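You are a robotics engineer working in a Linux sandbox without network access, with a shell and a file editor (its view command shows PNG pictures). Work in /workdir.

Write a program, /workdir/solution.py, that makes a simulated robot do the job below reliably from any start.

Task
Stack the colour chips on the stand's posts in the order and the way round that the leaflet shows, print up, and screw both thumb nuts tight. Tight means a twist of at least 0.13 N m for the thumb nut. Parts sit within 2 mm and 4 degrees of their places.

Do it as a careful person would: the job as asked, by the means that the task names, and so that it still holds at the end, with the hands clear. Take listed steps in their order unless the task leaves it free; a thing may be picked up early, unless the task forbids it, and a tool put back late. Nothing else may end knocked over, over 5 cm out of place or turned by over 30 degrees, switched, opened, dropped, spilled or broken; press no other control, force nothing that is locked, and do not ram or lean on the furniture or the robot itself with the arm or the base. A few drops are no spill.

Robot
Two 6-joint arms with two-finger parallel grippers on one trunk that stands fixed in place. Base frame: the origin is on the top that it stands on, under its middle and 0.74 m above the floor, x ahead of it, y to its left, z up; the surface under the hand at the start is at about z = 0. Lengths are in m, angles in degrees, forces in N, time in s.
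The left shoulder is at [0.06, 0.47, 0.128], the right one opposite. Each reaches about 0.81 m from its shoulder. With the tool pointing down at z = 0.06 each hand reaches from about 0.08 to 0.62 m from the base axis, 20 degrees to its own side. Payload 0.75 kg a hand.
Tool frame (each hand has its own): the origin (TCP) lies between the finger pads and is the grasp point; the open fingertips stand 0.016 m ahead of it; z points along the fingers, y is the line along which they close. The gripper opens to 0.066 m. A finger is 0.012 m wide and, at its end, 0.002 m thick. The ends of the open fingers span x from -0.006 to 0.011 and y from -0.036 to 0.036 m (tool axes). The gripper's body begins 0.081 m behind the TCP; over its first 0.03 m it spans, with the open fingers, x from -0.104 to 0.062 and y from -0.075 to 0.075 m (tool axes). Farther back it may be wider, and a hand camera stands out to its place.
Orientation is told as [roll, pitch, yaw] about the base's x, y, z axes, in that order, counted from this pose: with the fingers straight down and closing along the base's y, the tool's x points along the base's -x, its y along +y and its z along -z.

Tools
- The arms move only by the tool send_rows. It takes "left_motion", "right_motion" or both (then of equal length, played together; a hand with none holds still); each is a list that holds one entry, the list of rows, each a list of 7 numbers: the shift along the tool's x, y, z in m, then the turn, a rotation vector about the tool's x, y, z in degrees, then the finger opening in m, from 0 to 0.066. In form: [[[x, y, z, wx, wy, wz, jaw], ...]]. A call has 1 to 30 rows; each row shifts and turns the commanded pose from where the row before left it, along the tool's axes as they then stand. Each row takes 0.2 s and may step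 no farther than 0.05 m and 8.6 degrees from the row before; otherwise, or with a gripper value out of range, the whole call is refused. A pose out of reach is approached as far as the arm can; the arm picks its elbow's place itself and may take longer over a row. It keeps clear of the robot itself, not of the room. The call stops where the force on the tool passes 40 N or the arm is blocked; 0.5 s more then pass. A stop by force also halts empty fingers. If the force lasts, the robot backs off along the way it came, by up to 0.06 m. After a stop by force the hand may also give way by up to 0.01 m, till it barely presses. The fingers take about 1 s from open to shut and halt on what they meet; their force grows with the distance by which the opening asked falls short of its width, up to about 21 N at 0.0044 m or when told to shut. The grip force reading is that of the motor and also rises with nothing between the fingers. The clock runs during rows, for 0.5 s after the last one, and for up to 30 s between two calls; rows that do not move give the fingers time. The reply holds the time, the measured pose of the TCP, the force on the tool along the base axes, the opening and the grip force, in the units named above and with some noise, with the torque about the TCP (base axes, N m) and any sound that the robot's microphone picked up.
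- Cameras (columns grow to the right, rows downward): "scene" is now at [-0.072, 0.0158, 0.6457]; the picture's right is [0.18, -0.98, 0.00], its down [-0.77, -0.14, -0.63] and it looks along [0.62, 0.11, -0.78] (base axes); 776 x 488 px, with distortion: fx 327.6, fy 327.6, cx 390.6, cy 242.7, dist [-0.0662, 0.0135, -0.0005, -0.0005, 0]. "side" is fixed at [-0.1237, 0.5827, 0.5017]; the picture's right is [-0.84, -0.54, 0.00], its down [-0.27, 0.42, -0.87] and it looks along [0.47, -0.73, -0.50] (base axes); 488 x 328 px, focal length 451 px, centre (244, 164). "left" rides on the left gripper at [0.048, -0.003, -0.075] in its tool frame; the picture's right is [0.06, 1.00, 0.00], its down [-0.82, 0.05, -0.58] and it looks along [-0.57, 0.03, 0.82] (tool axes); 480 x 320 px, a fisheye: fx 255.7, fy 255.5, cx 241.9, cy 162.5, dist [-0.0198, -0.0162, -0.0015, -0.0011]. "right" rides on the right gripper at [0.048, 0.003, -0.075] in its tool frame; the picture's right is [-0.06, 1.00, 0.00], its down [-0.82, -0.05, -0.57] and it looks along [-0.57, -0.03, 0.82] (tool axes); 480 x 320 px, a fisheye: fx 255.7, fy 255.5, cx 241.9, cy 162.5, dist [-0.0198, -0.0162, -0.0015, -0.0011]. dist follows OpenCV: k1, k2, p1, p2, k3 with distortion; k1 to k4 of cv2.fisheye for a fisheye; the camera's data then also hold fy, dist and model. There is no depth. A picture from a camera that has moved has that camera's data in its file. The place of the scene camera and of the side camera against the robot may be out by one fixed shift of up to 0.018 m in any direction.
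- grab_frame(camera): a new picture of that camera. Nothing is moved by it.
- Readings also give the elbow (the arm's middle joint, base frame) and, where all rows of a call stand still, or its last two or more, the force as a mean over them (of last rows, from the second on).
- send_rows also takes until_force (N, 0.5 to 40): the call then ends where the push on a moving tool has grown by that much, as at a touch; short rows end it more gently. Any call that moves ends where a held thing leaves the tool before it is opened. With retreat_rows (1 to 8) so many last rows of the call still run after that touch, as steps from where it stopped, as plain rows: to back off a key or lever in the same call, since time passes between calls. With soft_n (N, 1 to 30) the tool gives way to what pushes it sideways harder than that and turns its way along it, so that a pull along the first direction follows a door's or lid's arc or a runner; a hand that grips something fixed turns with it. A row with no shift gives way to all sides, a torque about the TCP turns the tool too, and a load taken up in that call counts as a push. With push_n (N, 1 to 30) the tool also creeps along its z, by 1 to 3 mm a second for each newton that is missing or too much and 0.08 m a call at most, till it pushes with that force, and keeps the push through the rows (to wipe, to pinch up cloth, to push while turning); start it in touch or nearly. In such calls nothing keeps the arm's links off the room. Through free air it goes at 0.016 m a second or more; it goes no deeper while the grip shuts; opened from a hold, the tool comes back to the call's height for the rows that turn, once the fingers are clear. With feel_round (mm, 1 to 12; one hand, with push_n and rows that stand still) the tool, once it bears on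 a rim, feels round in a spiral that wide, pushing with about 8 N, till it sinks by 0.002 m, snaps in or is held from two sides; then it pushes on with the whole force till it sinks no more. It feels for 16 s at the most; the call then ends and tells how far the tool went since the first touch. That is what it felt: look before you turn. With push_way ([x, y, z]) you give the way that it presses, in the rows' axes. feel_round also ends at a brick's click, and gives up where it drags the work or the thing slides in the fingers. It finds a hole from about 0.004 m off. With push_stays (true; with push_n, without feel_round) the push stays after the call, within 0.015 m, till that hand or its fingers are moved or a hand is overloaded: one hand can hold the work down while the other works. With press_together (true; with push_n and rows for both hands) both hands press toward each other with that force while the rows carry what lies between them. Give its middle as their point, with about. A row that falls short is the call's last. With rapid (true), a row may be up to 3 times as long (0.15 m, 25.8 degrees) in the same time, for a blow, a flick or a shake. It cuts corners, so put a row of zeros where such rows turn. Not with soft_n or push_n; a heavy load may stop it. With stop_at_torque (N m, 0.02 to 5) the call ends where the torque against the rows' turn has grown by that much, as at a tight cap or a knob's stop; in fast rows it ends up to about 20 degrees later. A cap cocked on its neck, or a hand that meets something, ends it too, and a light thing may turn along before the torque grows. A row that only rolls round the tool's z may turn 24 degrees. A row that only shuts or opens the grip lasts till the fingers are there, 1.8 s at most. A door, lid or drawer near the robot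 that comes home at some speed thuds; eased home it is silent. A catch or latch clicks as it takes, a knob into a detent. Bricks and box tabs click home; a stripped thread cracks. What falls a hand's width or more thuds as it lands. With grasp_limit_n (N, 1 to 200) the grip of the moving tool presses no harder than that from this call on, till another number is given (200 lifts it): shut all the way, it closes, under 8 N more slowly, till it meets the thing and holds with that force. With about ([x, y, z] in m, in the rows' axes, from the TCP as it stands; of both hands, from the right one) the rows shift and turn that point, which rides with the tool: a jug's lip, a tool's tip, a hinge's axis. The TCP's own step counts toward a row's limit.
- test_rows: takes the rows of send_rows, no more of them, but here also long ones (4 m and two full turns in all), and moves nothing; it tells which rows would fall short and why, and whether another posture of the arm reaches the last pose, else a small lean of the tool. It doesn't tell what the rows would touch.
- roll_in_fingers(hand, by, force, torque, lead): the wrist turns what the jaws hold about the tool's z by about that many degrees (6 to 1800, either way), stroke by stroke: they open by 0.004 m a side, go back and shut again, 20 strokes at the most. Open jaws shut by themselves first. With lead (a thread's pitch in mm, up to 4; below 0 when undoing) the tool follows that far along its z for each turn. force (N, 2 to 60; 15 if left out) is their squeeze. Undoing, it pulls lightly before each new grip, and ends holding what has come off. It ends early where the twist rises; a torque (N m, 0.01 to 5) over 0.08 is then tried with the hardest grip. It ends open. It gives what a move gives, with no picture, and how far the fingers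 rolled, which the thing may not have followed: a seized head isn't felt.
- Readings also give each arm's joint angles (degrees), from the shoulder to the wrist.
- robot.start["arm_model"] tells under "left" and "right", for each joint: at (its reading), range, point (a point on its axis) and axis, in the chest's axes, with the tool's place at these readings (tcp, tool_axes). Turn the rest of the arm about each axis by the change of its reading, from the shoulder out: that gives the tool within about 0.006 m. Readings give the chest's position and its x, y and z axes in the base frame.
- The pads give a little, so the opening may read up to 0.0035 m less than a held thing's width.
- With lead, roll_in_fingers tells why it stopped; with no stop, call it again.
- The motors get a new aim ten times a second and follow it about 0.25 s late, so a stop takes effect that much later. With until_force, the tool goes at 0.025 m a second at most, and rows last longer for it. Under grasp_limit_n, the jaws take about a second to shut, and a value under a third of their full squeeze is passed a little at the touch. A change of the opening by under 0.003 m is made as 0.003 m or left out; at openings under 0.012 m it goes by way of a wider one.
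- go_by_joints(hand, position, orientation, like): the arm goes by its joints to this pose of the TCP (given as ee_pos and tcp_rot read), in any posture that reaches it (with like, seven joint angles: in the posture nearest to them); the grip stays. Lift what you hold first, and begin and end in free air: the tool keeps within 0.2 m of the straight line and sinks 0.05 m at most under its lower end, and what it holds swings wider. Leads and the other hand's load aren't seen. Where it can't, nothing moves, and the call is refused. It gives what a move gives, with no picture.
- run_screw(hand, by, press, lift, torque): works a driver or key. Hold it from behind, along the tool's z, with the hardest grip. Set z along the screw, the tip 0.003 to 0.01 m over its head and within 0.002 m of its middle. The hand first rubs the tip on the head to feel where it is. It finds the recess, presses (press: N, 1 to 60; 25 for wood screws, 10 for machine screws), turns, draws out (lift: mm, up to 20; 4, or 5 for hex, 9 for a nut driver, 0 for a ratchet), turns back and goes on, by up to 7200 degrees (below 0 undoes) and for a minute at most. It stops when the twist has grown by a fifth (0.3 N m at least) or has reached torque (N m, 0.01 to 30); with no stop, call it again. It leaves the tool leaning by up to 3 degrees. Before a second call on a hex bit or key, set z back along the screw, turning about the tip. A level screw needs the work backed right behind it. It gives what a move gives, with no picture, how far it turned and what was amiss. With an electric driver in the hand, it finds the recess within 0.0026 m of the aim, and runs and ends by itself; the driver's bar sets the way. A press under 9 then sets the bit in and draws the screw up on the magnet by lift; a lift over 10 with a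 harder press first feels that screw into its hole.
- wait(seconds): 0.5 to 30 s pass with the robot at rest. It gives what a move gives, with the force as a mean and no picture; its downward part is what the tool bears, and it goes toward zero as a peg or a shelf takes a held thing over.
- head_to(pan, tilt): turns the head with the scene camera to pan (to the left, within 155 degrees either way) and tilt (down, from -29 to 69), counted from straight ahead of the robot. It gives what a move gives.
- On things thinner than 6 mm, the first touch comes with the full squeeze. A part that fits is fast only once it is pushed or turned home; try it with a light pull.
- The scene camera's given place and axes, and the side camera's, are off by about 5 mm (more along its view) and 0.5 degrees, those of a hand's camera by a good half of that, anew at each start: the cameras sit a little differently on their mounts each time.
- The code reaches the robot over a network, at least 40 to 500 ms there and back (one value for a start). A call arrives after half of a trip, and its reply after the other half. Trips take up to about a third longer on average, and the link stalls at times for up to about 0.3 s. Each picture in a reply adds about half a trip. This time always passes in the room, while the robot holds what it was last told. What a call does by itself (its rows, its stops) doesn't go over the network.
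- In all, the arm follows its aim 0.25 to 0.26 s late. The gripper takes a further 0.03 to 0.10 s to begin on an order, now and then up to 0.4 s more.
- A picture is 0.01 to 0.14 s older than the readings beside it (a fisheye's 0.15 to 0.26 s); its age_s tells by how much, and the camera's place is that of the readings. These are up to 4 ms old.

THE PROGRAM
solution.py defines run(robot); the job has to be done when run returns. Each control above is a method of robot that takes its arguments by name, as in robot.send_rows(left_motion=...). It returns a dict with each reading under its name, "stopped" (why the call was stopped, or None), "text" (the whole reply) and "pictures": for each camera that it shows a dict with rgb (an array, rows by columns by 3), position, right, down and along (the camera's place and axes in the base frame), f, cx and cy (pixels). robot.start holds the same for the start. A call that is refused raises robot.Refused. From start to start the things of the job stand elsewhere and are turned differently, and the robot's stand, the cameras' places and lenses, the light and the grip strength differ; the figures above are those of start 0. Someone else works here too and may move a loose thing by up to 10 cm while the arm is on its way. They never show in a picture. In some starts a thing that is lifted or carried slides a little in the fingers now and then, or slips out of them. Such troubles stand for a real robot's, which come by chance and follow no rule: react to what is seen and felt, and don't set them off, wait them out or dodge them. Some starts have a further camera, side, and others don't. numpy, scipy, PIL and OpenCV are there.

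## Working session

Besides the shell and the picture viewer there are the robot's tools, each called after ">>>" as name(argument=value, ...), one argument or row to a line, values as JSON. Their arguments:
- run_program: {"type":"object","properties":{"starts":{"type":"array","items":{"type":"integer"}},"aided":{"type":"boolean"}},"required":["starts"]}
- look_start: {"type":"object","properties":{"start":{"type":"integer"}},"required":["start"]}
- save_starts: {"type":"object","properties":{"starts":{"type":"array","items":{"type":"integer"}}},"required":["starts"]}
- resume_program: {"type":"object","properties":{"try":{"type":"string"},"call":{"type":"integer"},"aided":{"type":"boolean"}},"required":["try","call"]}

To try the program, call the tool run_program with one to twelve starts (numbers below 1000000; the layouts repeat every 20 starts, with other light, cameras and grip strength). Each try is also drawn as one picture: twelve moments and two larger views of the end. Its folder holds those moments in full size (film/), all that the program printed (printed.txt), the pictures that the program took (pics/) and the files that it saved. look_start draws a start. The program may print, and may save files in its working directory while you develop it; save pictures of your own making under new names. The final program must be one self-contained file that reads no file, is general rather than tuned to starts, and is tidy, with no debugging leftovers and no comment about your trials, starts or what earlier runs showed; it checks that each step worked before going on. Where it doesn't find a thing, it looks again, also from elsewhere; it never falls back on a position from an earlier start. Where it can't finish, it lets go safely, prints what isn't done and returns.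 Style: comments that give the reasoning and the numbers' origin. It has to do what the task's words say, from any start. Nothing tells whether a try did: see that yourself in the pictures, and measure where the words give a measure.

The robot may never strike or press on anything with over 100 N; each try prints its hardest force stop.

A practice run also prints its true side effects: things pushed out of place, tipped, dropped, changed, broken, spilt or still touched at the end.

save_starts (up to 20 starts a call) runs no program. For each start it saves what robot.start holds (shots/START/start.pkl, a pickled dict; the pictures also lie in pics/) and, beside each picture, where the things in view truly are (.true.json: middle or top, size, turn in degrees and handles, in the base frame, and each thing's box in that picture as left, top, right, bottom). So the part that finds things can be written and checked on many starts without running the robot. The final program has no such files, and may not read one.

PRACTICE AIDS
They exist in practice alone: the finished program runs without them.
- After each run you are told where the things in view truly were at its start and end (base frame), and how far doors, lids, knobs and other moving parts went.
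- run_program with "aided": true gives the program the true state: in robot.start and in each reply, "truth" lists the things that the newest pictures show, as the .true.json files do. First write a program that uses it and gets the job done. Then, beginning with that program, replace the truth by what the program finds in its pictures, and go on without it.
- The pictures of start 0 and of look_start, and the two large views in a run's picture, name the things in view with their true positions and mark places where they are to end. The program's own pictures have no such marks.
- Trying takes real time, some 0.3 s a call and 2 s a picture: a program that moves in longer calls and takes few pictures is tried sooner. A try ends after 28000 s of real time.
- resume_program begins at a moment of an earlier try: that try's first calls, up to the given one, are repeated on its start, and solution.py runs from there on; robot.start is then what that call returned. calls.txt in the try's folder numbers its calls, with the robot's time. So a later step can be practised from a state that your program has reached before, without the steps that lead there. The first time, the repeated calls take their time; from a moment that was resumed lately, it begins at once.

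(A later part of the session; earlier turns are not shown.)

```bash
cd /workdir && cat src/3_find.py src/4_arm.py
```

```text
# ---------------------------------------------------------------- finding things anywhere

class Plan:
    """A picture resampled onto the x-y plane of the pose T, where shapes have their true size."""

    def __init__(self, view, T, half, pixel=2 * MM):
        self.T, self.pixel = T, pixel
        x, y = np.meshgrid(*(np.arange(-h, h, pixel) for h in half))
        self.xy = np.dstack([x, y])
        self.points = carry(T, np.dstack([x, y, 0 * x]))
        uv = view.project(self.points)
        self.rgb, self.shown = np.maximum(view.sample(uv), 0), view.shows(uv)

    def stencil(self, polygon, yaw, radius):
        """A polygon (mm) drawn about the middle of a square image."""
        n = int(radius * MM / self.pixel) + 1
        corners = np.array(polygon) @ flat(0, 0, 0, yaw)[:2, :2].T * MM / self.pixel + n
        image = np.zeros((2 * n + 1,) * 2, np.uint8)
        cv2.fillPoly(image, [(corners * 16).round().astype(np.int32)], 1, shift=4)
        return image

    def search(self, likeness, outline, yaws, band=8):
        """The best poses of an outline (mm) with likeness 1 in a band inside it and 0 in a band outside,
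        one for each yaw, as (score, pose), the best first. What is hidden counts for nothing."""
        image = np.where(self.shown, likeness - 0.5, 0).astype(np.float32)
        radius = np.linalg.norm(outline, axis=1).max() + band
        brush = cv2.getStructuringElement(cv2.MORPH_ELLIPSE, (2 * int(band * MM / self.pixel) + 1,) * 2)
        found = []
        for yaw in yaws:
            whole = self.stencil(outline, yaw, radius)
            inside, around = whole - cv2.erode(whole, brush), cv2.dilate(whole, brush) - whole
            score = cv2.filter2D(image, -1, inside / inside.sum() - around / around.sum(),
                                 borderType=cv2.BORDER_CONSTANT)
            best = np.unravel_index(np.argmax(score), score.shape)
            found.append((score[best], self.T @ flat(*self.xy[best], 0, yaw)))
        return sorted(found, key=lambda item: -item[0])


def rectangle(x, y):
    return [(-x, -y), (x, -y), (x, y), (-x, y)]


# Colours as shares of white, the medians over all cameras. The board serves as a grey card.
CHIP_COLOURS = {
    "black": (0.17, 0.16, 0.16), "blue": (0.20, 0.33, 0.84), "brown": (0.55, 0.28, 0.17),
    "green": (0.33, 0.70, 0.23), "orange": (1.07, 0.60, 0.15), "pink": (1.06, 0.70, 0.88),
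    "purple": (0.57, 0.28, 0.79), "red": (0.80, 0.18, 0.17), "teal": (0.18, 0.69, 0.73),
    "white": (1.09, 1.08, 1.12), "yellow": (1.05, 0.92, 0.15)}
BOARD_GREY, STAND_GREY, RAIL_WOOD = (0.47, 0.47, 0.50), (0.31, 0.31, 0.31), (0.88, 0.73, 0.56)
SCENE_DOUBT = spread(12, 12, 12, 0.7, 0.7, 0.7)      # its mount's play and its fixed shift together


def white_of(view):
    plan = Plan(view, flat(0, 0, BOARD_TOP), BOARD_HALF, 5 * MM)
    return np.median(plan.rgb[plan.shown], axis=0) / BOARD_GREY


def colour_gaps(rgb, colours):
    """Distances to the colours, allowing for light that is a quarter dimmer or a fifth brighter."""
    gaps = []
    for colour in np.array(list(colours)):
        light = np.clip(rgb @ colour / (colour @ colour), 0.75, 1.2)
        gaps.append(np.linalg.norm(rgb - light[..., None] * colour, axis=-1))
    return np.array(gaps)


def has_colour(rgb, name):
    colours = [*CHIP_COLOURS.values(), BOARD_GREY, STAND_GREY, RAIL_WOOD]
    return colour_gaps(rgb, colours).argmin(axis=0) == list(CHIP_COLOURS).index(name)


def colour_share(view, chip):
    """How much of the chip's face, where the chip is thought to be, shows its colour."""
    face = Plan(view, chip.T @ flat(-12 * MM, 0, 0), (31 * MM, 18 * MM))
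    return np.sum(has_colour(face.rgb / view.white, chip.name) & face.shown) / max(face.shown.sum(), 1)


def is_there(view, chip):
    """Whether the last fit saw the chip. Gloss may rob half of its face of the colour."""
    return chip.seen > 40 and chip.match > 0.55 and colour_share(view, chip) > 0.3


def find_board(view):
    """The board's pose in the base frame, from the scene camera: a dark plate on a light table."""
    plan = Plan(view, flat(0.35, 0, BOARD_TOP), (0.4, 0.75), 4 * MM)
    grey = plan.rgb.min(axis=2)
    dark = np.clip(2 - 2 * grey / np.percentile(grey[plan.shown], 90), 0, 1)      # half as light
    score, T = plan.search(dark, rectangle(*BOARD_HALF / MM), np.arange(-40, 41, 2) * DEG, 16)[0]
    board = Thing("board", BOARD, at_height(T, 0), spread(10, 10, 0, 0, 0, 2))
    fit(view, [board], SCENE_DOUBT, (5, 4, 3, 2, 1.5, 1.5))
    if score < 0.2 or board.match < 0.45:
        return None
    view.T = inv(board.T) @ view.T
    view.white = white_of(view)
    return board.T


def find_stand(view, shape):
    """The stand is darker than the board, and its white lettering marks the wide end."""
    plan = Plan(view, flat(0, 0, 0.016), BOARD_HALF)
    dark = np.clip(2 - 2 * (plan.rgb / view.white / BOARD_GREY).max(axis=2), 0, 1)
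    score, T = plan.search(dark, rectangle(66, 45), np.arange(0, 180, 4) * DEG)[0]

    def lettering(T):
        strips = [Plan(view, at_height(T, 0.02) @ flat(-0.054, y, 0), (0.007, 0.008), MM) for y in (-0.027, 0.027)]
        return min(strip.rgb.std() for strip in strips)

    T = max(T, T @ flat(0, 0, 0, np.pi), key=lettering)
    stand = Thing("stand", shape, at_height(T, 0), spread(4, 4, 0, 0, 0, 4))
    fit(view, [stand], None, (4, 2.5, 1.5, 1.5))
    return stand if score > 0.1 and stand.match > 0.4 else None


def find_chip(view, name, middle, half, heights):
    """The chip of that colour within half of middle, at any yaw and near one of the heights."""
    found = []
    for z in heights:
        plan = Plan(view, flat(*middle, z), half)
        found += plan.search(has_colour(plan.rgb / view.white, name), CHIP_OUTLINE, np.arange(0, 360, 6) * DEG)[:3]
    # The scene camera is too far off to tell height and tilt.
    doubt = spread(4, 4, 6, 10, 10, 4) if view.fisheye else spread(4, 4, 0, 0, 0, 4)
    chips = [Thing(name, CHIP, T, doubt) for score, T in found if score > 0.4]
    for chip in chips:
        fit(view, [chip], None, (8, 6, 4, 2.5, 1.5, 1.5) if view.fisheye else (2.5, 1.5, 1.5))
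    return max(chips, key=lambda chip: chip.match * chip.seen, default=None)


def fit_held_chip(view, chip):
    """Where the chip sits in the fingers (all in tool axes). Tells whether it matched."""
    image = view.rgb
    if np.ptp(CHIP_COLOURS[chip.name]) > 0.2:        # gloss on the bevel is white, so mute white
        image = 2 * view.rgb - 1.6 * view.rgb.mean(axis=2, keepdims=True)
    before, tries = chip.T, []
    chip.doubt = spread(2, 0.7, 1.5, 2, 3, 1.5)
    for slid in (False, True):
        chip.T = slid_chip(view, chip.name, before) if slid else before
        fit(view, [chip], None, (5, 4, 2.5, 1.5, 1.5), image=image)
        tries.append((chip.match, chip.T))
    chip.match, T = max(tries, key=lambda item: item[0])
    chip.T = T if chip.match > 0.5 else before
    return chip.match > 0.5


def slid_chip(view, name, T):
    """A chip can slide along the pads and swing between them. Of such poses near T, this is the
    one with most of the chip's colour 1.5 mm inside its rim and least of it 1.5 mm outside."""
    face = cv2.GaussianBlur(has_colour(view.rgb / view.white, name) - 0.5, (0, 0), 2) * (view.hidden == 0)
    rim = np.c_[CHIP.rim[:, :2], CHIP.rim[:, 4]]
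    out = np.c_[CHIP.rim[:, 2:4], np.zeros(len(rim))] * 1.5 * MM
    slides = np.array([(x, 0, z) for x in range(-20, 21) for z in range(-8, 9)]) * MM
    found = []
    for swing in np.arange(-40, 41, 2) * DEG:
        swung = nudged(T, np.r_[0, 0, 0, 0, swing, 0])
        inside, outside = (face[view.index(view.project(carry(swung, X) + slides[:, None]))].sum(axis=1)
                           for X in (rim - out, rim + out))
        best = np.argmax(inside - outside)
        found.append((inside[best] - outside[best], pose(slides[best]) @ swung))
    return max(found, key=lambda item: item[0])[1]


def brass_patches(view, plan):
    """Outlines (in the plan's x and y) of the brass-coloured patches that have a nut's size."""
    red, green, blue = cv2.split(plan.rgb / view.white)
    # In light and in shade, brass has under three quarters as much blue as red and green.
    brass = (blue < 0.77 * (red + green) / 2 - 0.03) & (green > 0.48 * red) & (green < 1.15 * red)
    mask = brass.astype(np.uint8)
    for operation, width in ((cv2.MORPH_CLOSE, 3 * MM), (cv2.MORPH_OPEN, 9 * MM)):   # knurls; rails
        brush = cv2.getStructuringElement(cv2.MORPH_ELLIPSE, (int(width / plan.pixel) | 1,) * 2)
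        mask = cv2.morphologyEx(mask, operation, brush)
    patches = []
    for contour in cv2.findContours(mask, cv2.RETR_EXTERNAL, cv2.CHAIN_APPROX_NONE)[0]:
        short, long = np.sort(cv2.minAreaRect(contour)[1]) * plan.pixel / NUT_WIDTH
        if short > 0.35 and 0.75 < long < 1.8:
            patches.append(plan.xy[contour[:, 0, 1], contour[:, 0, 0]])
    return patches


def find_nuts(view, middle, half):
    plan = Plan(view, flat(*middle, 0.012), half, MM)
    return [plan.T @ flat(*patch.mean(axis=0), 0) for patch in brass_patches(view, plan)]


COMPASS = np.array([(np.cos(a), np.sin(a)) for a in np.arange(0, 360, 15) * DEG]).T


def nut_silhouette(view, T):
    """The eye and how far the nut near T reaches each way, as seen against the plane of T."""
    plan = Plan(view, T, (0.04, 0.04), 0.3 * MM)
    patches = [p for p in brass_patches(view, plan) if np.linalg.norm(p.mean(axis=0)) < 0.016]
    return (T, view.T[:3, 3], (patches[0] @ COMPASS).max(axis=0)) if patches else None


def fit_nut(silhouettes, guess, doubt, ground=None):
    """The nut's pose that explains the silhouettes (to 0.4 mm) and rests on the height ground,
    and its misfit: about 1 when all is well."""
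    def misfits(d):
        hull = carry(nudged(guess, d * np.sqrt(doubt.diagonal())), NUT_HULL)
        out = [] if ground is None else [[(hull[:, 2].min() - ground) / (0.2 * MM)]]
        for T, eye, reach in silhouettes:
            X, eye = carry(inv(T), hull), carry(inv(T), eye)
            cast = eye[:2] + (X - eye)[:, :2] * eye[2] / (eye[2] - X[:, 2:])
            out.append(((cast @ COMPASS).max(axis=0) - reach) / (0.4 * MM))
        return np.concatenate(out + [d])

    best = least_squares(misfits, np.zeros(6), loss="soft_l1", max_nfev=30, ftol=1e-3)
    return 2 * best.cost / len(best.fun), nudged(guess, best.x * np.sqrt(doubt.diagonal()))


# The leaflet: an A3 sheet that leans back behind the board, with 5 x 3 panels under a title.
# Places in mm from a panel's upper left corner; each step's chip hovers over the stand.
PANEL_PITCH = np.array([80.5, 88.7])
PANEL_STAND = [(3, 67), (35, 84), (76, 59), (56, 50), (56, 30), (16, 38), (20, 56)]
PANEL_CHIPS = [(36, 39.5 - 0.55 * step) for step in range(11)]      # higher as the stack grows
PANEL_PAPER = (27, 16)


def read_leaflet(view):
    """The chips' colours in the order of panels 2 to 12, or None."""
    pixel = 2.5
    corners = np.array([(column, row) for row in range(3) for column in range(5)]) * PANEL_PITCH + (0, 28)
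    ink = np.zeros((int(295 / pixel), int(403 / pixel)), np.float32)
    title, top_view = [(5, 6), (287, 6), (287, 24), (5, 24)], np.add(rectangle(23, 34), (40, 48))
    drawings = [corner + PANEL_STAND for corner in (*corners[:13], corners[13] - (0, 10))]
    for polygon in drawings + [corners[14] + top_view, title]:
        cv2.fillPoly(ink, [np.int32(np.multiply(polygon, 16 / pixel))], 1, shift=4)
    upright = pose(turn=Rotation.from_euler("xz", (-118, -90), degrees=True).as_rotvec())
    found = []
    for x in np.arange(0.16, 0.37, 0.015):
        for yaw in np.arange(-12, 13, 2) * DEG:
            plan = Plan(view, flat(x, 0, 0.133, yaw) @ upright, (0.45, 0.18), pixel * MM)
            score = -cv2.matchTemplate(plan.rgb.min(axis=2), ink, cv2.TM_CCOEFF_NORMED)
            best = np.unravel_index(np.argmax(score), score.shape)
            found.append((score[best], plan.T @ flat(*plan.xy[best], 0)))
    score, sheet = max(found, key=lambda item: item[0])

    def colour_at(place):
        patch = Plan(view, sheet @ flat(*place * MM, 0), (7 * MM, 4 * MM), MM)
        return np.median(patch.rgb, axis=(0, 1))

    printed = np.array([colour_at(corner + chip) / colour_at(corner + PANEL_PAPER)
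                        for corner, chip in zip(corners[1:], PANEL_CHIPS)])
    gaps = colour_gaps(printed * 1.1, CHIP_COLOURS.values()).T      # paper is as light as the white chip
    steps, colours = linear_sum_assignment(gaps)
    if score < 0.5 or gaps[steps, colours].max() > 0.3:
        return None
    return [list(CHIP_COLOURS)[i] for i in colours]


# ---------------------------------------------------------------- arms

class Trouble(Exception):
    """A step did not work; the caller looks again or gives up."""


SHOULDER, WRIST = np.eye(6)[[1, 5]]
# How far each joint's aim can lead it before it breaks loose (from single-joint ramps).
FRICTION = np.array([0.22, 1.05, 0.7, 0.45, 0.55, 0.42]) * DEG
WIGGLE = FRICTION * (1.6, -1.6, -1.6, 2.6, 1.8, 1.8)       # the first swing is upward
STRETCHED = 11 * DEG         # the elbow's reading when the arm is straight
ROLL_END = 160 * DEG         # the last joint stops at 175 degrees either way
TRAVEL_Z = 0.115             # the fingertips then pass 25 mm over the posts


def steps_for(way, shift, turn):
    return int(max(np.linalg.norm(way[:3]) / shift, np.linalg.norm(way[3:]) / turn)) + 1


def row_pose(row):
    return pose(row[:3], row[3:6] * DEG)


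class Chain:
    """An arm's kinematics as its motors know them (robot.start["arm_model"])."""

    def __init__(self, start, hand):
        model = start["arm_model"][hand]
        self.used = [i for i, axis in enumerate(model["axis"]) if np.any(axis)]
        chest = np.array([0, 0, start["chest position"][2]])
        self.home = np.radians(model["at"])[self.used]
        self.limits = np.radians(model["range"])[self.used]
        self.points = np.array(model["point"])[self.used] + chest
        self.axes = np.array(model["axis"])[self.used]
        self.axes /= np.linalg.norm(self.axes, axis=1, keepdims=True)
        turn = Rotation.from_matrix(np.transpose(model["tool_axes"])).as_rotvec()
        self.tool = pose(model["tcp"] + chest, turn)

    def forward(self, q):
        """The tool's pose and its Jacobian."""
        T, axes, points = np.eye(4), [], []
        for axis, point, angle in zip(self.axes, self.points, q - self.home):
            axes.append(T[:3, :3] @ axis)
            points.append(carry(T, point))
            joint = pose(point, axis * angle)
            joint[:3, 3] -= joint[:3, :3] @ point
            T = T @ joint
        T = T @ self.tool
        return T, np.c_[np.cross(axes, T[:3, 3] - points), axes].T


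class Arm:
    """Moves one hand to poses in the board's frame.

    The readings are off by some millimetres and degrees. A Kalman filter learns that error
    from the hand's pictures; its state is a shift and turn of the base (0:6), the joints'
    offsets (6:12), a shift and turn of the tool (12:18) and the sag of shoulder and elbow."""

    def __init__(self, robot, hand):
        self.robot, self.hand = robot, hand
        self.chain = Chain(robot.start, hand)
        self.base = np.eye(4)                    # the robot's base in the board's frame
        self.error = np.zeros(20)
        self.doubt = np.diag(np.r_[[10 * MM] * 3, [0.7 * DEG] * 3, np.array([1, 1, 1, 2, 2, 3]) * DEG,
                                   np.array([0.5, 0.5, 3]) * MM, [0.5 * DEG] * 3, [1.5 * DEG] * 2] ** 2)
        self.command = self.chain.tool           # the commanded pose, where the next row starts
        self.sag = np.array([0, -0.2, -0.1, 0.1, 0, 0]) * DEG      # command less angle, at rest
        self.jaw = WIDE_OPEN
        self.held = None                         # a Thing whose pose is in tool axes
        self.read(robot.start)
        self.told_mounts = [inv(self.reading) @ View(robot.start["pictures"][hand]).told]
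        self.mount = self.told_mounts[0]         # the camera's true pose in tool axes
        self.last_look = self.q
        self.white = None                        # as this hand's camera sees it

    def read(self, reply):
        """Joint angles from all the readings: the place is told to 0.1 mm, angles to 0.1 degree."""
        turn = Rotation.from_euler("xyz", reply[self.hand + "_tcp_rot"], degrees=True)
        self.reading = pose(reply[self.hand + "_ee_pos"], turn.as_rotvec()) @ FINGERS_DOWN
        self.q = self.joints_at(self.reading, np.radians(reply[self.hand + "_joint angles"])[self.chain.used])
        self.opening = reply[self.hand + "_opening"]
        self.reply = reply

    def joints_at(self, reading, near):
        for _ in range(3):
            T, J = self.chain.forward(near)
            near = near + np.linalg.solve(J.T @ J + 1e-6 * np.eye(6), J.T @ gap(T, reading))
        return near

    def model(self, q):
        """The tool's true pose for motor angles q, its Jacobian, and its slopes in the state."""
        e = self.error
        lever = self.chain.forward(q)[1][2, 1:3]
        T, J = self.chain.forward(q + e[6:12] + np.r_[0, lever * e[18:], 0, 0, 0])
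        base = nudged(self.base, e[:6])
        T = base @ T @ pose(e[12:15], e[15:18])
        J = np.kron(np.eye(2), base[:3, :3]) @ J
        by_base = np.eye(6)
        by_base[:3, 3:] = np.cross(T[:3, 3] - base[:3, 3], np.eye(3))
        return T, J, np.c_[by_base, J, np.kron(np.eye(2), T[:3, :3]), J[:, 1:3] * lever]

    @property
    def aim(self):
        return self.joints_at(self.command, self.q)

    @property
    def tool(self):
        return self.model(self.q)[0]

    def solve(self, goal, q=None):
        """Joint angles for a pose, near q or else with the elbow up, or None."""
        if q is None:
            T = inv(self.base) @ goal @ FINGERS_DOWN
            x, y = (T[:3, 3] - self.chain.points[0])[:2]
            swing = np.arctan2(y, x)
            q = np.array([swing, 30 * DEG, 70 * DEG, 0, 80 * DEG, yaw_of(flat(0, 0, 0, swing - yaw_of(T)))])
        low, high = self.chain.limits[:, 0] + 3 * DEG, self.chain.limits[:, 1] - 3 * DEG
        low[2] = STRETCHED + 6 * DEG
        for _ in range(20):
            T, J, _ = self.model(q)
            miss = gap(T, goal)
            if np.abs(miss).max() < 1e-5:
                return q
            step = np.linalg.solve(J.T @ J + 1e-6 * np.eye(6), J.T @ miss)
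            q = np.clip(q + step / max(1, np.abs(step).max() / 0.5), low, high)
        return None

    def reaches(self, goal):
        """Whether goal and the place over it leave the elbow and the wrist room for corrections."""
        for T in (at_height(goal, TRAVEL_Z), goal):
            q = self.solve(T)
            if q is None or q[2] < STRETCHED + 25 * DEG or abs(q[5]) > ROLL_END:
                return False
        return True

    # -- looking

    def picture(self):
        """A picture in tool axes with the fingers masked."""
        view = View(self.robot.grab_frame(camera=self.hand)["pictures"][self.hand])
        # The picture's own pose is fresher than the last reading, as the joints creep.
        self.told_mounts.append(inv(self.reading) @ view.told)
        first = self.told_mounts[0]
        told_mount = nudged(first, np.median([gap(first, m) for m in self.told_mounts[-40:]], axis=0))
        self.q = self.joints_at(view.told @ inv(told_mount), self.q)
        view.T, view.white = self.mount, self.white
        for side in (1, -1):
            view.hide((FINGER_OUTLINE + (0, self.opening / 2, 0)) * (1, side, 1))
        return view

    def find_mount(self):
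        """Where the camera truly sits, from the outline of the open fingers."""
        view = self.picture()
        dark = 40 * np.log(np.minimum(view.rgb.max(axis=2), 80) + 10)   # mutes the background
        X, tangent = [], []
        for side in (1, -1):
            for (a, b), n in zip((FINGER_EDGES + (0, self.opening / 2, 0)) * (1, side, 1), (24, 8, 24)):
                X.extend(a + np.linspace(0.05, 0.93, n)[:, None] * (b - a))
                tangent.extend([b - a] * n)
        X, tangent = np.array(X), np.array(tangent)
        results = []
        for dz in (0, 6 * MM, -6 * MM):
            view.T = self.mount @ pose((0, 0, dz))
            for reach in (16, 12, 8, 6, 4, 3, 2, 2):
                uv, normal = view.across(X, tangent)
                offset, strength = view.nearest_edge(uv, normal, reach, dark)
                J = -pose_slopes(view, X, normal, view.T[:3, 3])[:, :3]
                weight = (strength > 4) / (1 + (3 * offset / reach) ** 2)
                step = np.linalg.solve((J.T * weight) @ J + 1e5 * np.eye(3), (J.T * weight) @ offset)
                view.T = pose(step) @ view.T
            results.append((np.mean((strength > 4) & (np.abs(offset) < 0.8)), view.T))
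        match, mount = max(results, key=lambda result: result[0])
        if match > 0.5:
            self.mount = mount
        return match > 0.5

    def locate(self, view, things):
        """Fit a picture from this hand to the things and learn the arm's error from it.
        The view is left in the board's frame. Tells whether the picture matched."""
        # What the model leaves out grows with the way from the last picture.
        way = min(np.abs(self.q - self.last_look).max() / (15 * DEG), 1)
        base_and_wrist = np.ix_([0, 1, 2, 9, 10, 11], [0, 1, 2, 9, 10, 11])
        self.doubt[base_and_wrist] += spread(*[0.15 + 0.5 * way] * 3, *[0.03 + 0.12 * way] * 3)
        self.last_look = self.q
        tool, _, H = self.model(self.q)
        expected = tool @ self.mount
        H[:3] += np.cross(H[3:].T, expected[:3, 3] - tool[:3, 3]).T
        S = H @ self.doubt @ H.T
        poses = [thing.T for thing in things]

        def attempt(guess, doubt, reaches):
            view.T = guess
            for thing, T in zip(things, poses):
                thing.T = T
            left = fit(view, things, doubt, reaches, self.blockers(guess))
            return overall_match(things), view.T, left

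        match, _, left = attempt(expected, S, (6, 4, 2.5, 1.5, 1.5))
        if match < 0.5 or np.trace(S[3:, 3:]) > (2 * DEG) ** 2:
            view.T, loose = expected, S + spread(5, 5, 5, 3, 3, 3)
            guesses = [expected] + swing_onto(view, things, 9 * DEG, self.blockers(expected))
            best = max((attempt(g, loose, (12, 9, 6, 4, 2.5)) for g in guesses), key=lambda a: a[0])
            match, _, left = attempt(best[1], loose, (4, 2.5, 1.5, 1.5))
            if match < 0.4:
                view.T = expected
                for thing, T in zip(things, poses):
                    thing.T = T
                return False
        gain = self.doubt @ H.T @ inv(S)
        for _ in range(3):                       # the first correction is too big to be linear
            self.error += gain @ gap(self.tool @ self.mount, view.T)
        self.doubt -= gain @ (S - left[0]) @ gain.T
        for thing, T, doubt in zip(things, poses, left[1:]):
            if thing.match < 0.4:
                thing.T = T
            elif doubt is not None:
                thing.doubt = doubt + spread(0.05, 0.05, 0, 0, 0, 0.04)
        return True

    def blockers(self, camera):
        if self.held is None:
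            return []
        return [Thing(self.held.name, self.held.shape, camera @ inv(self.mount) @ self.held.T)]

    # -- moving

    def send(self, rows, **options):
        """Play the rows. Tells whether a stop that the options ask for ended them."""
        try:
            self.read(self.robot.send_rows(**{self.hand + "_motion": [np.array(rows).tolist()]}, **options))
        except self.robot.Refused as refusal:
            raise Trouble("a move was refused: %s" % refusal)
        for row in rows:
            self.command, self.jaw = self.command @ row_pose(row), row[6]
        stop = self.reply["stopped"] or ("out of reach" if "out of reach" in self.reply["text"] else "")
        if stop:
            self.command = self.reading          # the robot goes on from where it stands
            if not (options and "torque" in stop):
                raise Trouble("the %s hand: %s" % (self.hand, stop))
        return bool(stop)

    def play(self, path, jaws=None):
        """Aim the joints at each set of angles in path in turn, with one row each where a row may
        go that far. The robot rounds the rows, so each one makes up for the rounding of the last."""
        rows, command, last = [], self.command, self.aim
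        for q, jaw in zip(path, np.broadcast_to(self.jaw if jaws is None else jaws, len(path))):
            n = steps_for(gap(command, self.chain.forward(q)[0]), 0.048, 8.2 * DEG)
            for last in np.linspace(last, q, n + 1)[1:]:
                step = gap(np.eye(4), inv(command) @ self.chain.forward(last)[0])
                rows.append(np.r_[step[:3].round(4), (step[3:] / DEG).round(2), jaw])
                command = command @ row_pose(rows[-1])
        for first in range(0, len(rows), 30):
            self.send(rows[first:first + 30])

    def path_through(self, goals, step):
        """Joint angles along straight lines. The last joint is turned apart from the others,
        since the short way round may lead through its stop."""
        path = [self.q]
        for goal in goals:
            start, end = path[-1], self.solve(goal)
            if end is None:
                raise Trouble("out of the %s hand's reach" % self.hand)
            q = start * (1 - WRIST)
            T = self.model(q)[0]
            way = gap(T, self.model(end * (1 - WRIST))[0])
            n = max(steps_for(way, step, 7 * DEG), int(abs(end[5] - start[5]) / (7 * DEG)))
            for share in np.arange(1, n + 1) / n:
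                q = self.solve(nudged(T, way * share), q)
                if q is None:
                    raise Trouble("the way is out of the %s hand's reach" % self.hand)
                path.append(q * (1 - WRIST) + (start + (end - start) * share) * WRIST)

    def go(self, *goals, step=0.03, jaw=None):
        """Move through the goals, with each joint's aim ahead of it by most of its friction."""
        path = self.path_through(goals, step)
        aims = path[1:] + self.sag + 0.7 * FRICTION * np.tanh(np.diff(path, axis=0) / (0.05 * DEG))
        self.play([*aims, aims[-1]], jaw)

    def poise(self, goal, height, jaw=None):
        """Come to rest that high over goal, so that the shoulder alone can take the tool there.
        A fading wiggle that starts wider than the friction leaves each joint on its aim."""
        q = self.solve(goal)
        if q is None:
            raise Trouble("out of the %s hand's reach" % self.hand)
        over = self.model(q + SHOULDER * height / self.model(q)[1][2, 1])[0]
        path = self.path_through([over], 0.02)[1:] + self.sag
        self.play([*path, *(path[-1] + WIGGLE * (-1) ** i * (1 - i / 18) for i in range(19))], jaw)
        self.sag += 0.3 * (self.aim - self.q - self.sag)

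    def miss(self, goal, points):
        """By how much the points (tool axes) will miss their places when the shoulder lowers them."""
        tool, J, _ = self.model(self.q)
        landing = self.model(self.q + SHOULDER * (goal[2, 3] - tool[2, 3]) / J[2, 1])[0]
        return np.linalg.norm((carry(landing, points) - carry(goal, points))[:, :2], axis=1).max()

    def lower(self, z, within=1.5 * MM, press=0.7 * DEG):
        """Lower the tool to height z by the shoulder, while friction holds the other joints.
        The aim gets no more than press beyond the friction. Tells whether the tool got there."""
        for attempt in range(5):
            tool, J, _ = self.model(self.q)
            lead = self.aim[1] - self.q[1] - self.sag[1]
            if tool[2, 3] < z + within or lead > FRICTION[1] + press - 0.15 * DEG:
                break
            way = (z - tool[2, 3]) / J[2, 1]
            way = min(way, FRICTION[1] + press - lead) if attempt else way + 0.7 * FRICTION[1] - lead
            n = int(abs(way) / (0.4 * DEG)) + 1
            self.play([self.aim + SHOULDER * way * min(i / n, 1) for i in range(1, n + 2)])
        return self.tool[2, 3] < z + within

    def rise(self):
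        """Straight up to the height for travel, the first centimetres slowly."""
        if self.tool[2, 3] < TRAVEL_Z - 0.01:
            self.go(at_height(self.tool, TRAVEL_Z), step=0.012)

    def grip(self, jaw):
        """Stop pushing on anything, then set the fingers."""
        self.play([self.q + self.sag] * 3, [self.jaw, jaw, jaw])

    def roll(self, angle, jaw, rate=23 * DEG, **options):
        """Set the fingers, then turn the last joint alone; a row may roll 24 degrees."""
        n = int(abs(angle) / rate) + 1
        turns = [0] * int(jaw != self.jaw) + [round(angle / n / DEG, 2)] * n + [0]
        rows = [np.array([0, 0, 0, 0, 0, turn, jaw]) for turn in turns]
        return any(self.send(rows[first:first + 30], **options) for first in range(0, len(rows), 30))
```

```bash
cd /workdir && cat build.sh lg.sh show.py rp.py sv.py t8.py; ls dev; cat dev/log.py dev/nuts.py; ls runs
```

```text
#!/bin/bash
# ./build.sh            final program;  ./build.sh log  final + logging;  ./build.sh exp1 log  experiment
cd /workdir; cat src/[0-9]*.py > solution.py
for d in "$@"; do cat dev/$d.py >> solution.py; done
python3 -m py_compile solution.py
#!/bin/bash
# lg.sh RUN:START from to [grep]  compact trace between call numbers
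d=$(ls -d runs/$(printf %03d ${1%%:*})_start${1##*:})
grep -v '^$' $d/printed.txt | awk -v a=$2 -v b=$3 '{if($1~/^[0-9]+$/)c=$1; if(c>=a&&c<=b)print}' | grep -E "${4:-.}" | sed 's/ res \[.*//; s/  */ /g; s/\[ /[/g; s/ \]/]/g; s/ True//; s/ d \[[^]]*\]//' | cut -c1-170
"""show.py RUN[:START] scale call...  -> v/s.png with overlays (prefix r = raw)"""
from sv import *
def shape_of(n): return {'board':BOARD,'stand':stand_shape(),'nut':NUT}.get(n,POLE if 'pole' in n else CHIP)
def view_at(D,c):
    n,k,r=D['calls'][c-1];v=View(fat(r)['pictures'][k['camera']]);L=D['extra'].get(c);th=[];held=None
    if L:
        v.T=L['mount'];v.white=L['white']
        for side in (1,-1): v.hide((FINGER_OUTLINE+(0,L['opening']/2,0))*(1,side,1))
        v.T=L['T'];v.mount=L['mount'];th=[Thing(n,shape_of(n),T) for n,T,m in L['things']]
        for t,(n,T,m) in zip(th,L['things']): t.match=m
        if L['held']: held=Thing(L['held'][0],shape_of(L['held'][0]),v.T@inv(L['mount'])@L['held'][1])
    return v,th,held
if __name__=='__main__':
    D=logof(sys.argv[1]);sc=float(sys.argv[2]);ims=[]
    for c in sys.argv[3:]:
        if ':' in c: D=logof(c);continue
        raw=c[0]=='r';v,th,held=view_at(D,int(c.lstrip('r')))
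        im=cv2.resize(u8(v.rgb),None,fx=sc,fy=sc,interpolation=cv2.INTER_CUBIC)
        if th and not raw:
            th+=[held] if held else [];draw(M,im,v,th,(),sc)
            for t in th:
                if t.shape is NUT: cv2.polylines(im,[cv2.convexHull(((v.project(carry(t.T,NUT_HULL))+.5)*sc).astype(np.int32))],True,(255,0,255),1)
        ims.append(im)
    mont(ims,'v/s.png',max(1,min(len(ims),int(1950/ims[0].shape[1]))),1,[c for c in sys.argv[3:] if ':' not in c])
"""Offline replay of a logged try."""
import pickle,cv2,numpy as np,sys,glob
def pix(p):
    if isinstance(p['rgb'],str):
        a=cv2.imread(p['rgb'])[...,::-1].copy();assert int(a.sum())==p['total'],p['rgb'];return a
    return cv2.imdecode(p['rgb'],1)
def logof(n):
    d=folder(n);D=pickle.load(open(d+'/log.pkl','rb'))
    files=sorted(glob.glob(d+'/pics/*.png'),key=lambda f:int(f.split('/')[-1].split('_')[0]))
    want=[(c,p) for r in [D['start']]+[c[2] for c in D['calls']] if isinstance(r,dict) for c,p in r['pictures'].items() if p['rgb'] is None]
    for cam in ('left','right','scene','side'):
        for (c,p),f in zip([w for w in want if w[0]==cam][::-1],[f for f in files if f.endswith(cam+'.png')][::-1]): p['rgb']=f
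    return D
def fat(r):
    if isinstance(r,dict):
        r=dict(r);r['pictures']={c:dict(p,rgb=pix(p)) for c,p in r['pictures'].items()}
    return r
class End(BaseException): pass
def folder(n):
    a,_,b=str(n).partition(':');return sorted(glob.glob('/workdir/runs/%03d_*%s'%(int(a),'start'+b if b else '')))[0]
class Replay:
    class Refused(Exception): pass
    def __init__(s,n,until=None):
        s.D=logof(n);s.start=fat(s.D['start']);s.calls=[];s.until=until or len(s.D['calls'])
    def __getattr__(s,name):
        def call(**kw):
            if len(s.calls)>=s.until: raise End
            n,k,r=s.D['calls'][len(s.calls)];s.calls.append(0)
            if n!=name: print('DIVERGED at',len(s.calls),n,name);raise End
            if isinstance(r,str): raise s.Refused(r)
            return fat(r)
        return call
def overlay(M,view,things,blockers=(),scale=2):
    im=cv2.resize((255*(view.rgb[...,::-1]/255)**.7).astype(np.uint8),None,fx=scale,fy=scale,interpolation=cv2.INTER_CUBIC)
    draw(M,im,view,things,blockers,scale);return im
def draw(M,im,view,things,blockers=(),scale=2):
    X,uv,n,o=M['visible_rims'](view,things,blockers)
    if not len(X): return
    d,g=view.nearest_edge(uv,n,1.5)
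    for u,ok in zip(uv,(abs(d)<.7)&(g>9)): cv2.circle(im,tuple(((u+.5)*scale).astype(int)),1,(0,255,0) if ok else (0,0,255),-1)
def load(n=None):
    src=open(folder(n)+'/solution.py').read() if n else ''.join(open(f).read() for f in sorted(glob.glob('/workdir/src/[0-9]*.py')))
    M={};exec(compile(src,'sol','exec'),M);return M
np.set_printoptions(precision=2,suppress=True,linewidth=200)
from rp import *
from mont import mont
import json,os
M=load();globals().update(M)
def shots():
    for d in sorted(glob.glob('shots/*'),key=lambda d:int(d[6:])):
        st=pickle.load(open(d+'/start.pkl','rb'))
        tr=[]
        for f in sorted(glob.glob(d+'/pics/*.true.json')):
            for t in json.load(open(f))['things']:
                if not any(t['name']==u['name'] and t['centre']==u['centre'] for u in tr): tr.append(t)
        yield int(d[6:]),st,tr
def u8(x): return (255*(np.clip(x,0,255)/255)**.7).astype(np.uint8)[...,::-1].copy()
def views():
    for n,vs,ch,nu in pickle.load(open('views.pkl','rb')):
        o={}
        for k,d in vs.items():
            w=View.__new__(View);w.__dict__=d;w.rgb=w.rgb.astype(np.float32);o[k]=w
        yield n,o,ch,nu
        for w in o.values(): w.rgb=None
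from sv import *
import time
W=[];t0=time.time()
for n,vs,ch,nu in views():
    v=vs['scene'];v.white=white_of(v)
    st=find_stand(v,stand_shape())
    if st is None: print(n,'no stand');continue
    e=[np.r_[st.T[:2,3]/MM+(13,0),yaw_of(st.T)/DEG,st.match]]
    for c,T in ch.items():
        k=find_chip(v,c.replace('cover','white'),(0,0),BOARD_HALF+.1,[.0192])
        if k is None: print(n,c,'missing');continue
        e.append(np.r_[(k.T-T)[:2,3]/MM,yaw_of(k.T)/DEG,k.match])
        if abs(e[-1][:3]).max()>3: print(n,c,e[-1])
    if abs(e[0][:3]).max()>3: print(n,"stand",e[0])
    N=find_nuts(v,(-.08,0),(.28,.45))
    for x,t in nu:
        d=min([np.linalg.norm(T[:2,3]-x[:2]) for T in N],default=1)
        if d>.005: print(n,'nut',d,x)
    if len(N)!=2: print(n,[T[:2,3] for T in N])
    W.append(np.r_[e[0],np.abs(e[1:]).max(0)[:3],np.min(e[1:],0)[3],len(N)])
print(np.min(W,0),np.max(W,0),time.time()-t0)
exp1.py
exp2.py
exp3.py
log.py
nuts.py

import pickle, time, traceback, copy
class Logged:
    def __init__(s, robot):
        s._r = robot; s.start = robot.start; s.Refused = robot.Refused; s.calls = []; s.t = 0
    def __getattr__(s, name):
        def call(**kw):
            try: r = getattr(s._r, name)(**kw)
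            except s.Refused as e:
                s.calls.append((name, kw, 'REFUSED ' + str(e))); raise
            s.calls.append((name, kw, r)); s.t = r.get('time_s', s.t)
            for k in r:
                if 'sound' in k or 'heard' in k: _p('SOUND', r[k])
            return r
        return call
    def save(s, extra=None):
        def slim(r):
            if not isinstance(r, dict): return r
            r = dict(r); r['pictures'] = {c: dict(p, rgb=None, total=int(np.asarray(p['rgb']).sum())) for c, p in r.get('pictures', {}).items()}
            return r
        pickle.dump(dict(start=slim(s.start), calls=[(n, k, slim(r)) for n, k, r in s.calls], extra=extra), open('log.pkl', 'wb'))
_R = None; _looks = {}
def _p(*a): print('%4d %5.0f' % (len(_R.calls), _R.t), *a)
def _f(T): return None if T is None else np.r_[T[:3,3]/MM, Rotation.from_matrix(T[:3,:3]).as_rotvec(degrees=True)].round(1)
def _wrap(cls, name, after=None, before=None):
    f = getattr(cls, name, None)
    if f is None: return
    def g(*a, **k):
        c = before(*a, **k) if before else None
        r = f(*a, **k)
        if after: after(r, c, *a, **k)
        return r
    setattr(cls, name, g)
def _locate(r, T0, arm, view, things):
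    st = [t for t in things if t.name == 'stand']; h = arm.held
    _looks[len(_R.calls)] = dict(T=view.T, mount=arm.mount, white=view.white, opening=arm.opening, things=[(t.name, t.T, t.match) for t in things], held=h and (h.name, h.T))
    _p('    look', arm.hand[0], r, '%.2f' % overall_match(things), 'd', (gap(T0, arm.tool)[:3] / MM).round(1), 'tool', _f(arm.tool @ FINGERS_DOWN),
       *(('stand', _f(st[0].T)[[0, 1, 5]], '%.2f' % st[0].match) if st and st[0].seen else ()),
       *(('held', _f(FINGERS_DOWN @ h.T), '%.2f' % h.match) if h else ()),
       *((round(h.seen_at[0], 1), _f(FINGERS_DOWN @ h.seen_at[1])[:3]) if hasattr(h, 'seen_at') else ()))
_wrap(Arm, 'locate', _locate, lambda arm, *a: arm.tool)
_wrap(Arm, 'miss', lambda r, c, arm, *a: _p('    miss %.1f' % (r / MM), 'res', (arm.aim - arm.q - arm.sag) / DEG, 'sag', arm.sag / DEG))
_wrap(Arm, 'lower', lambda r, c, arm, z, *a, **k: _p('    lower', r, '%.1f' % ((arm.tool[2, 3] - z) / MM), 'F', arm.reply[arm.hand + '_ft_force']))
_wrap(Arm, 'grip', lambda r, c, arm, j: _p('    grip', j, arm.opening, 'tool', _f(arm.tool @ FINGERS_DOWN)))
_wrap(Arm, 'roll', lambda r, c, arm, a, j, *x, **k: _p('    roll %.0f' % (a / DEG), r and (arm.reply['stopped'], round(arm.q[5] / DEG)) or '', j, arm.opening, 'lead %.2f' % ((arm.aim - arm.q)[5] / DEG), 'Mz', arm.reply[arm.hand + '_moment'][2], 'tool', _f(arm.tool @ FINGERS_DOWN)[:3]))
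_wrap(Arm, 'find_mount', lambda r, c, arm: _p('  mount', r, gap(arm.told_mounts[0], arm.mount)[:3] / MM))
_wrap(Job, 'study_nut', lambda r, c, job, arm, nut: _p('  nut', _f(nut.T), [(round(m, 1), _f(T)[2], round(tilt_of(T) / DEG)) for m, T in getattr(nut, 'fits', [])]))
for _n in 'calibrate stack pass_on take set_down let_go fasten search_nuts stand_up seat_nut screw recover scene_views'.split() + globals().get('_MORE', []):
    _wrap(Job, _n, before=lambda job, *a, _n=_n, **k: _p(_n.upper(), *[getattr(x, 'name', getattr(x, 'hand', None)) or (_f(x) if np.ndim(x) == 2 else x) for x in a]))
_run = run
def run(robot):
    global _R
    np.set_printoptions(precision=2, suppress=True, linewidth=200, legacy='1.25' if np.__version__ >= '2' else False)
    _R = Logged(robot); t = time.process_time()
    try: _run(_R)
    except Exception: traceback.print_exc(file=__import__('sys').stdout)
    if type(robot).__name__ != 'Replay': _R.save(_looks)
    _p('END cpu %.0f' % (time.process_time() - t)); print('\n' * 3000)

Job.survey_ = Job.survey
def _sv(self): self.survey_(); self.order = []
Job.survey = _sv
_search = Job.search_nuts
def _sn(self):
    _search(self); self.nuts = [n for n in self.nuts if n.T[0, 3] < -0.115] or self.nuts
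Job.search_nuts = _sn
002_start0
003_start0
004_start0
006_start0
007_start0
007_start4
007_start6
007_start9
008_start0
008_start12
008_start17
008_start4
008_start6
008_start9
009_start15
010_start18
010_start4
010_start6
010_start8
011_start18
011_start4
011_start6
012_start15
012_start2
012_start4
012_start7
```

```bash
cd /workdir && ./lg.sh 12:2 0 110 | head -90; python3 t8.py
```

```text
 0 0 SCENE_VIEWS
 4 6 CALIBRATE right
 6 15 mount [0.95 -1.32 -1.68]
 7 15 look r 0.95 tool [-58. -183.5 182.5 1.8 2.6 -6.] stand [-12.9 0.9 0.] 0.90
 9 18 look r 0.89 tool [-50.1 -219.8 141.3 0.7 -0.6 50.2] stand [-13.1 1. 0.1] 0.79
 11 22 look r 0.92 tool [-49.6 -150.7 140.4 -0.3 -0. -40.2] stand [-13. 0.9 0.1] 1.00
 11 22 CALIBRATE left
 14 29 mount [1.2 -0.93 -1.3]
 15 29 look l 0.85 tool [-64.2 163.7 182.3 -4.8 -3.5 -2.7] stand [-12.9 0.6 0.1] 0.72
 17 32 look l 0.77 tool [-50.9 218.9 141.5 0.3 -0. -50.] stand [-13. 0.6 0.1] 0.82
 19 36 look l 0.77 tool [-51.3 149. 139.4 0.6 -0.1 40.] stand [-12.9 0.7 0.1] 0.76
 19 36 STACK black
 19 36 PASS_ON black [-8.9 0.7 77.2 -0. 0. 0.1]
 19 36 TAKE right orange [2.4 0. 9. 0. 180. 0.]
 22 52 look r 0.89 tool [-61.6 114.8 112.7 -1. -0. -0.3] stand [-12.8 0.6 0.2] 0.64
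 24 58 look r 0.89 tool [-58.6 116.4 50. 2.3 -1.3 -0.1] stand [-12.7 0.6 0.1] 0.68
 24 58 miss 2.5
 26 63 look r 0.90 tool [-60.3 116.8 48.9 2.1 -1.1 -0.2] stand [-12.5 0.6 0.1] 0.79
 26 63 miss 1.1
 27 66 lower -1.5 F [-3.4, -6.1, 1.7]
 28 67 grip 0 0.0408 tool [-61.8 113.2 27.7 -0.3 -0. -0.1]
 29 70 SET_DOWN right [63. -186. 19.2 0. 0. 0.]
 31 73 look r 0.90 tool [66. -186.2 115.7 0.5 -0. 0.1] stand [-12.6 0.5 0.1] 0.98 held [-3.1 -0.3 -8.7 0. -0. 0.1] 0.97
 33 79 look r 0.98 tool [68.3 -182.5 43.1 1.6 -1.8 -0.2] stand [-12.6 0.5 0.] 1.00 held [-3.1 -0.3 -8.6 0.1 -0.1 0.] 0.97
 33 79 miss 2.1
 34 82 lower 0.0 F [-1.8, -1.7, 3.1]
 34 82 LET_GO right
 35 84 grip 0.058 0.0578 tool [64.6 -182.4 28.1 0.9 0.4 -0.4]
 36 86 TAKE left black [2.4 0. 9. 0. 180. 0.]
 39 92 look l 0.67 tool [66.4 186.6 112.3 -0.1 0. -0.2] stand [-12.7 0.5 0.] 0.76
 41 98 look l 0.69 tool [67.2 183.1 52.9 -2. -1.7 -0.1] stand [-12.8 0.6 0.1] 0.42
 41 98 miss 1.0
 42 101 lower -0.5 F [0.9, -1.9, 3.5]
 43 103 grip 0 0.0408 tool [63.9 186. 27.5 -0.2 0.1 -0.1]
 44 105 SET_DOWN left [-65. 112. 19.2 0. 0. 0.]
 46 107 look l 0.84 tool [-64.9 112.3 112.8 0.3 0.2 -0.4] stand [-12.6 0.4 0.1] 0.70 held [-0.7 0.2 -9.1 -0.3 -0.3 0.1] 0.89
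 48 113 look l 0.89 tool [-62.7 109.4 45.3 -0.9 -0.5 -0.2] stand [-12.6 0.4 0.1] 0.73 held [-0.7 0.3 -9. -0.5 -0.7 0.1] 0.81
 48 113 miss 0.4
 49 116 lower -0.7 F [-2.4, 4.4, 4.2]
 49 116 LET_GO left
 50 118 grip 0.058 0.0578 tool [-63.2 111.6 27.4 0.5 0. -0.3]
 51 120 TAKE right black [2.4 0. 9. 0. 180. 0.]
 54 127 look r 0.87 tool [-63.3 113.4 115.5 -0.6 0.2 0.2] stand [-12.5 0.3 0.1] 0.69
 56 133 look r 0.87 tool [-59.2 116.2 50.6 2.2 -1.2 -0.2] stand [-12.4 0.3 0.1] 0.70
 56 133 miss 1.4
 57 136 lower -2.2 F [-2.8, -6.9, 1.6]
 58 138 grip 0 0.0408 tool [-60.5 111.8 25.9 -0.3 -0.2 -0.1]
 61 142 look r 0.95 tool [-6.4 -0.9 113.7 -0.1 0.1 -0.] stand [-12.4 0.4 0.] 1.00 held [-3.6 -0.4 -7.1 0.9 0.2 0.1] 0.89
 63 148 look r 0.94 tool [-4.2 0.4 96.4 0.2 -0.6 -0.1] stand [-12.4 0.4 0.] 1.00 held [-3.5 -0.4 -7.1 0.8 0.2 0.] 0.88
 63 148 miss 1.3
 65 153 look r 0.95 tool [-5.4 1.9 95.2 0.3 -0.9 -0.3] stand [-12.4 0.4 0.] 1.00 held [-3.4 -0.4 -7.1 0.8 0.2 -0.] 0.81
 65 153 miss 1.1
 66 156 lower -1.9 F [-4.1, -7.0, -0.2]
 67 156 look r 0.95 tool [-5.7 0.5 77.4 -1.5 0.3 -0.2] stand [-13.2 0.4 -0.1] 0.99 held [-2.8 -0.4 -7.5 -0. 0.5 -0.1] 0.79
 68 160 LET_GO right
 69 161 grip 0.058 0.0578 tool [-5.7 1.1 47.2 -1.2 0.1 -0.3]
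 71 163 look r 0.92 tool [-6.3 0.6 114.3 -1.2 0.2 0.] stand [-12.8 0.4 -0.] 0.98
 71 163 STACK brown
 71 163 TAKE right brown [2.4 0. 9. 0. 180. 0.]
 73 165 look r 0.94 tool [-64.7 -111.1 114.7 0.4 -0.1 -0.3] stand [-12.5 0.5 -0.] 0.89
 75 171 look r 0.93 tool [-59.4 -107.7 50.5 2.9 -2.3 0.] stand [-12.4 0.7 -0.] 0.82
 75 171 miss 0.6
 76 174 lower 0.1 F [-0.4, -1.3, 3.2]
 77 176 grip 0 0.0408 tool [-62.8 -111.5 28.4 0.3 0. -0.1]
 80 180 look r 0.93 tool [-5.9 0.8 115.4 -0.2 0.2 -0.3] stand [-12.4 0.6 -0.] 0.98 held [-2.1 -0.3 -9.4 0. 0.3 0.1] 0.98
 82 186 look r 0.95 tool [-5.7 2.2 97.3 1.1 -1.1 -0.] stand [-12.4 0.5 -0.] 1.00 held [-2.1 -0.3 -9.5 -0.1 0.2 -0.] 0.97
 82 186 miss 0.7
 83 189 lower -3.2 F [-3.9, -6.5, -0.1]
 84 189 look r 0.96 tool [-6.5 0.5 78.5 -0.8 0. -0.] stand [-13.3 0.5 -0.1] 1.00 held [-2.1 -0.3 -9.4 -0.2 0.6 0.] 0.93
 85 192 LET_GO right
 86 194 grip 0.058 0.0578 tool [-6.9 0.4 50. -0.8 -0.1 -0.1]
 88 196 look r 0.95 tool [-6.7 0.7 114.4 -1. 0. 0.] stand [-13. 0.4 -0.1] 0.99
 88 196 STACK red
 88 196 TAKE right red [2.4 0. 9. 0. 180. 0.]
 90 199 look r 0.97 tool [64.1 -260.8 114.8 0.6 -0.3 -0.] stand [-13. 0.3 -0.1] 1.00
 92 205 look r 0.95 tool [68.7 -257.3 48.7 1.5 -3. -0.1]
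 92 205 miss 2.3
 93 208 lower -2.0 F [-7.0, -2.9, -0.9]
 94 210 grip 0 0.0408 tool [64.6 -257.5 26.3 0.9 0.1 -0.5]
 97 215 look r 0.93 tool [-8.9 -0.2 114.3 -0.2 0.3 0.1] stand [-13. 0.4 -0.1] 1.00 held [-1.1 -0.3 -7.4 -0.7 -0.1 0.3] 0.99
 99 220 look r 0.94 tool [-6.2 1.4 94.9 1.8 -0.8 -0.5] stand [-13. 0.4 -0.1] 1.00 held [-1.1 -0.3 -7.4 -0.9 -0.1 0.4] 0.97
 99 220 miss 1.1
 101 226 look r 0.94 tool [-6.3 0.7 96.1 1.7 -0.9 -0.7] stand [-13. 0.4 -0.1] 1.00 held [-1.1 -0.3 -7.3 -0.8 -0.1 0.3] 0.97
 101 226 miss 1.3
 103 232 look r 0.94 tool [-7.7 1.3 94.2 1.6 -0.5 -0.5] stand [-13. 0.4 -0.1] 0.99 held [-1.3 -0.3 -7.3 -0.8 -0.2 0.3] 0.94
 103 232 miss 0.5
 104 235 lower -1.8 F [-3.8, -6.2, 0.3]
 105 235 look r 0.95 tool [-8.4 0.3 77.5 0. 0.5 -0.4] stand [-12.8 0.5 -0.1] 0.97 held [-1.1 -0.3 -7.3 -0.9 -0.1 0.3] 0.96
 106 238 LET_GO right
 107 239 grip 0.058 0.0578 tool [-8.4 0.2 53.6 0.1 0.4 -0.5]
1 [array([-0.11,  0.23]), array([0.02, 0.23]), array([0.09, 0.22]), array([-0.25, -0.04]), array([-0.21, -0.11])]
3 [array([0.09, 0.22]), array([-0.2,  0. ]), array([-0.21, -0.05]), array([-0.09, -0.11]), array([-0.04, -0.11])]
5 [array([0.09, 0.23]), array([-0.21,  0.05]), array([-0.24, -0.12]), array([ 0.09, -0.22])]
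6 [array([-0.13, -0.02]), array([-0.19, -0.09]), array([-0.04, -0.12]), array([ 0.02, -0.23])]
9 [array([-0.2 ,  0.05]), array([-0.19, -0.1 ]), array([-0.04, -0.12])]
16 [array([-0.11,  0.23]), array([-0.18,  0.01]), array([-0.23, -0.09])]
17 [array([-0.11,  0.23]), array([-0.14,  0.01]), array([-0.25, -0.1 ])]
18 [array([-0.15,  0.06]), array([-0.09, -0.11]), array([-0.04, -0.11]), array([-0.21, -0.14])]
19 [array([-0.2 , -0.05]), array([-0.14, -0.06]), array([ 0.02, -0.22])]
341 [array([-0.25, -0.04]), array([-0.21, -0.11]), array([ 0.02, -0.22])]
562 [array([-0.19,  0.03]), array([-0.2 , -0.03]), array([-0.04, -0.11])]
783 [array([-0.2,  0. ]), array([-0.21, -0.05]), array([-0.04, -0.12])]
904 [array([0.02, 0.23]), array([0.09, 0.22]), array([0.09, 0.15]), array([-0.24, -0.05]), array([-0.15, -0.21])]
1125 [array([-0.21,  0.05]), array([-0.24, -0.12]), array([ 0.02, -0.23])]
1909 [array([-0.2 ,  0.05]), array([-0.09, -0.11]), array([-0.19, -0.1 ])]
2130 [array([-0.19,  0.03]), array([-0.22, -0.07]), array([ 0.02, -0.23])]
2351 [array([-0.11,  0.22]), array([-0.19, -0.04]), array([-0.25, -0.05]), array([ 0.09, -0.22])]
2572 [array([-0.23,  0.02]), array([-0.17,  0.02]), array([-0.04, -0.11])]
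2793 [array([-0.11,  0.23]), array([-0.21, -0.01]), array([-0.19, -0.09]), array([-0.04, -0.11])]
2914 [array([-0.19,  0.06]), array([-0.22, -0.01]), array([ 0.02, -0.23])]
3135 [array([-0.22, -0.  ]), array([-0.15, -0.09]), array([-0.08, -0.1 ]), array([-0.1, -0.1]), array([-0.04, -0.11])]
3356 [array([-0.11,  0.23]), array([-0.18,  0.02]), array([-0.23, -0.09])]
3577 [array([-0.14,  0.01]), array([-0.25, -0.1 ]), array([-0.1 , -0.11]), array([ 0.02, -0.2 ])]
3798 [array([-0.11,  0.23]), array([-0.15,  0.06]), array([-0.21, -0.14])]
3919 [array([-0.2 , -0.05]), array([-0.14, -0.06]), array([-0.04, -0.11])]
[ 0.45 -0.45 -0.33  0.94  0.31  0.24  0.11  0.75  2.  ] [0.96 0.42 0.3  1.   1.99 0.83 0.63 0.95 5.  ] 137.34332036972046
```

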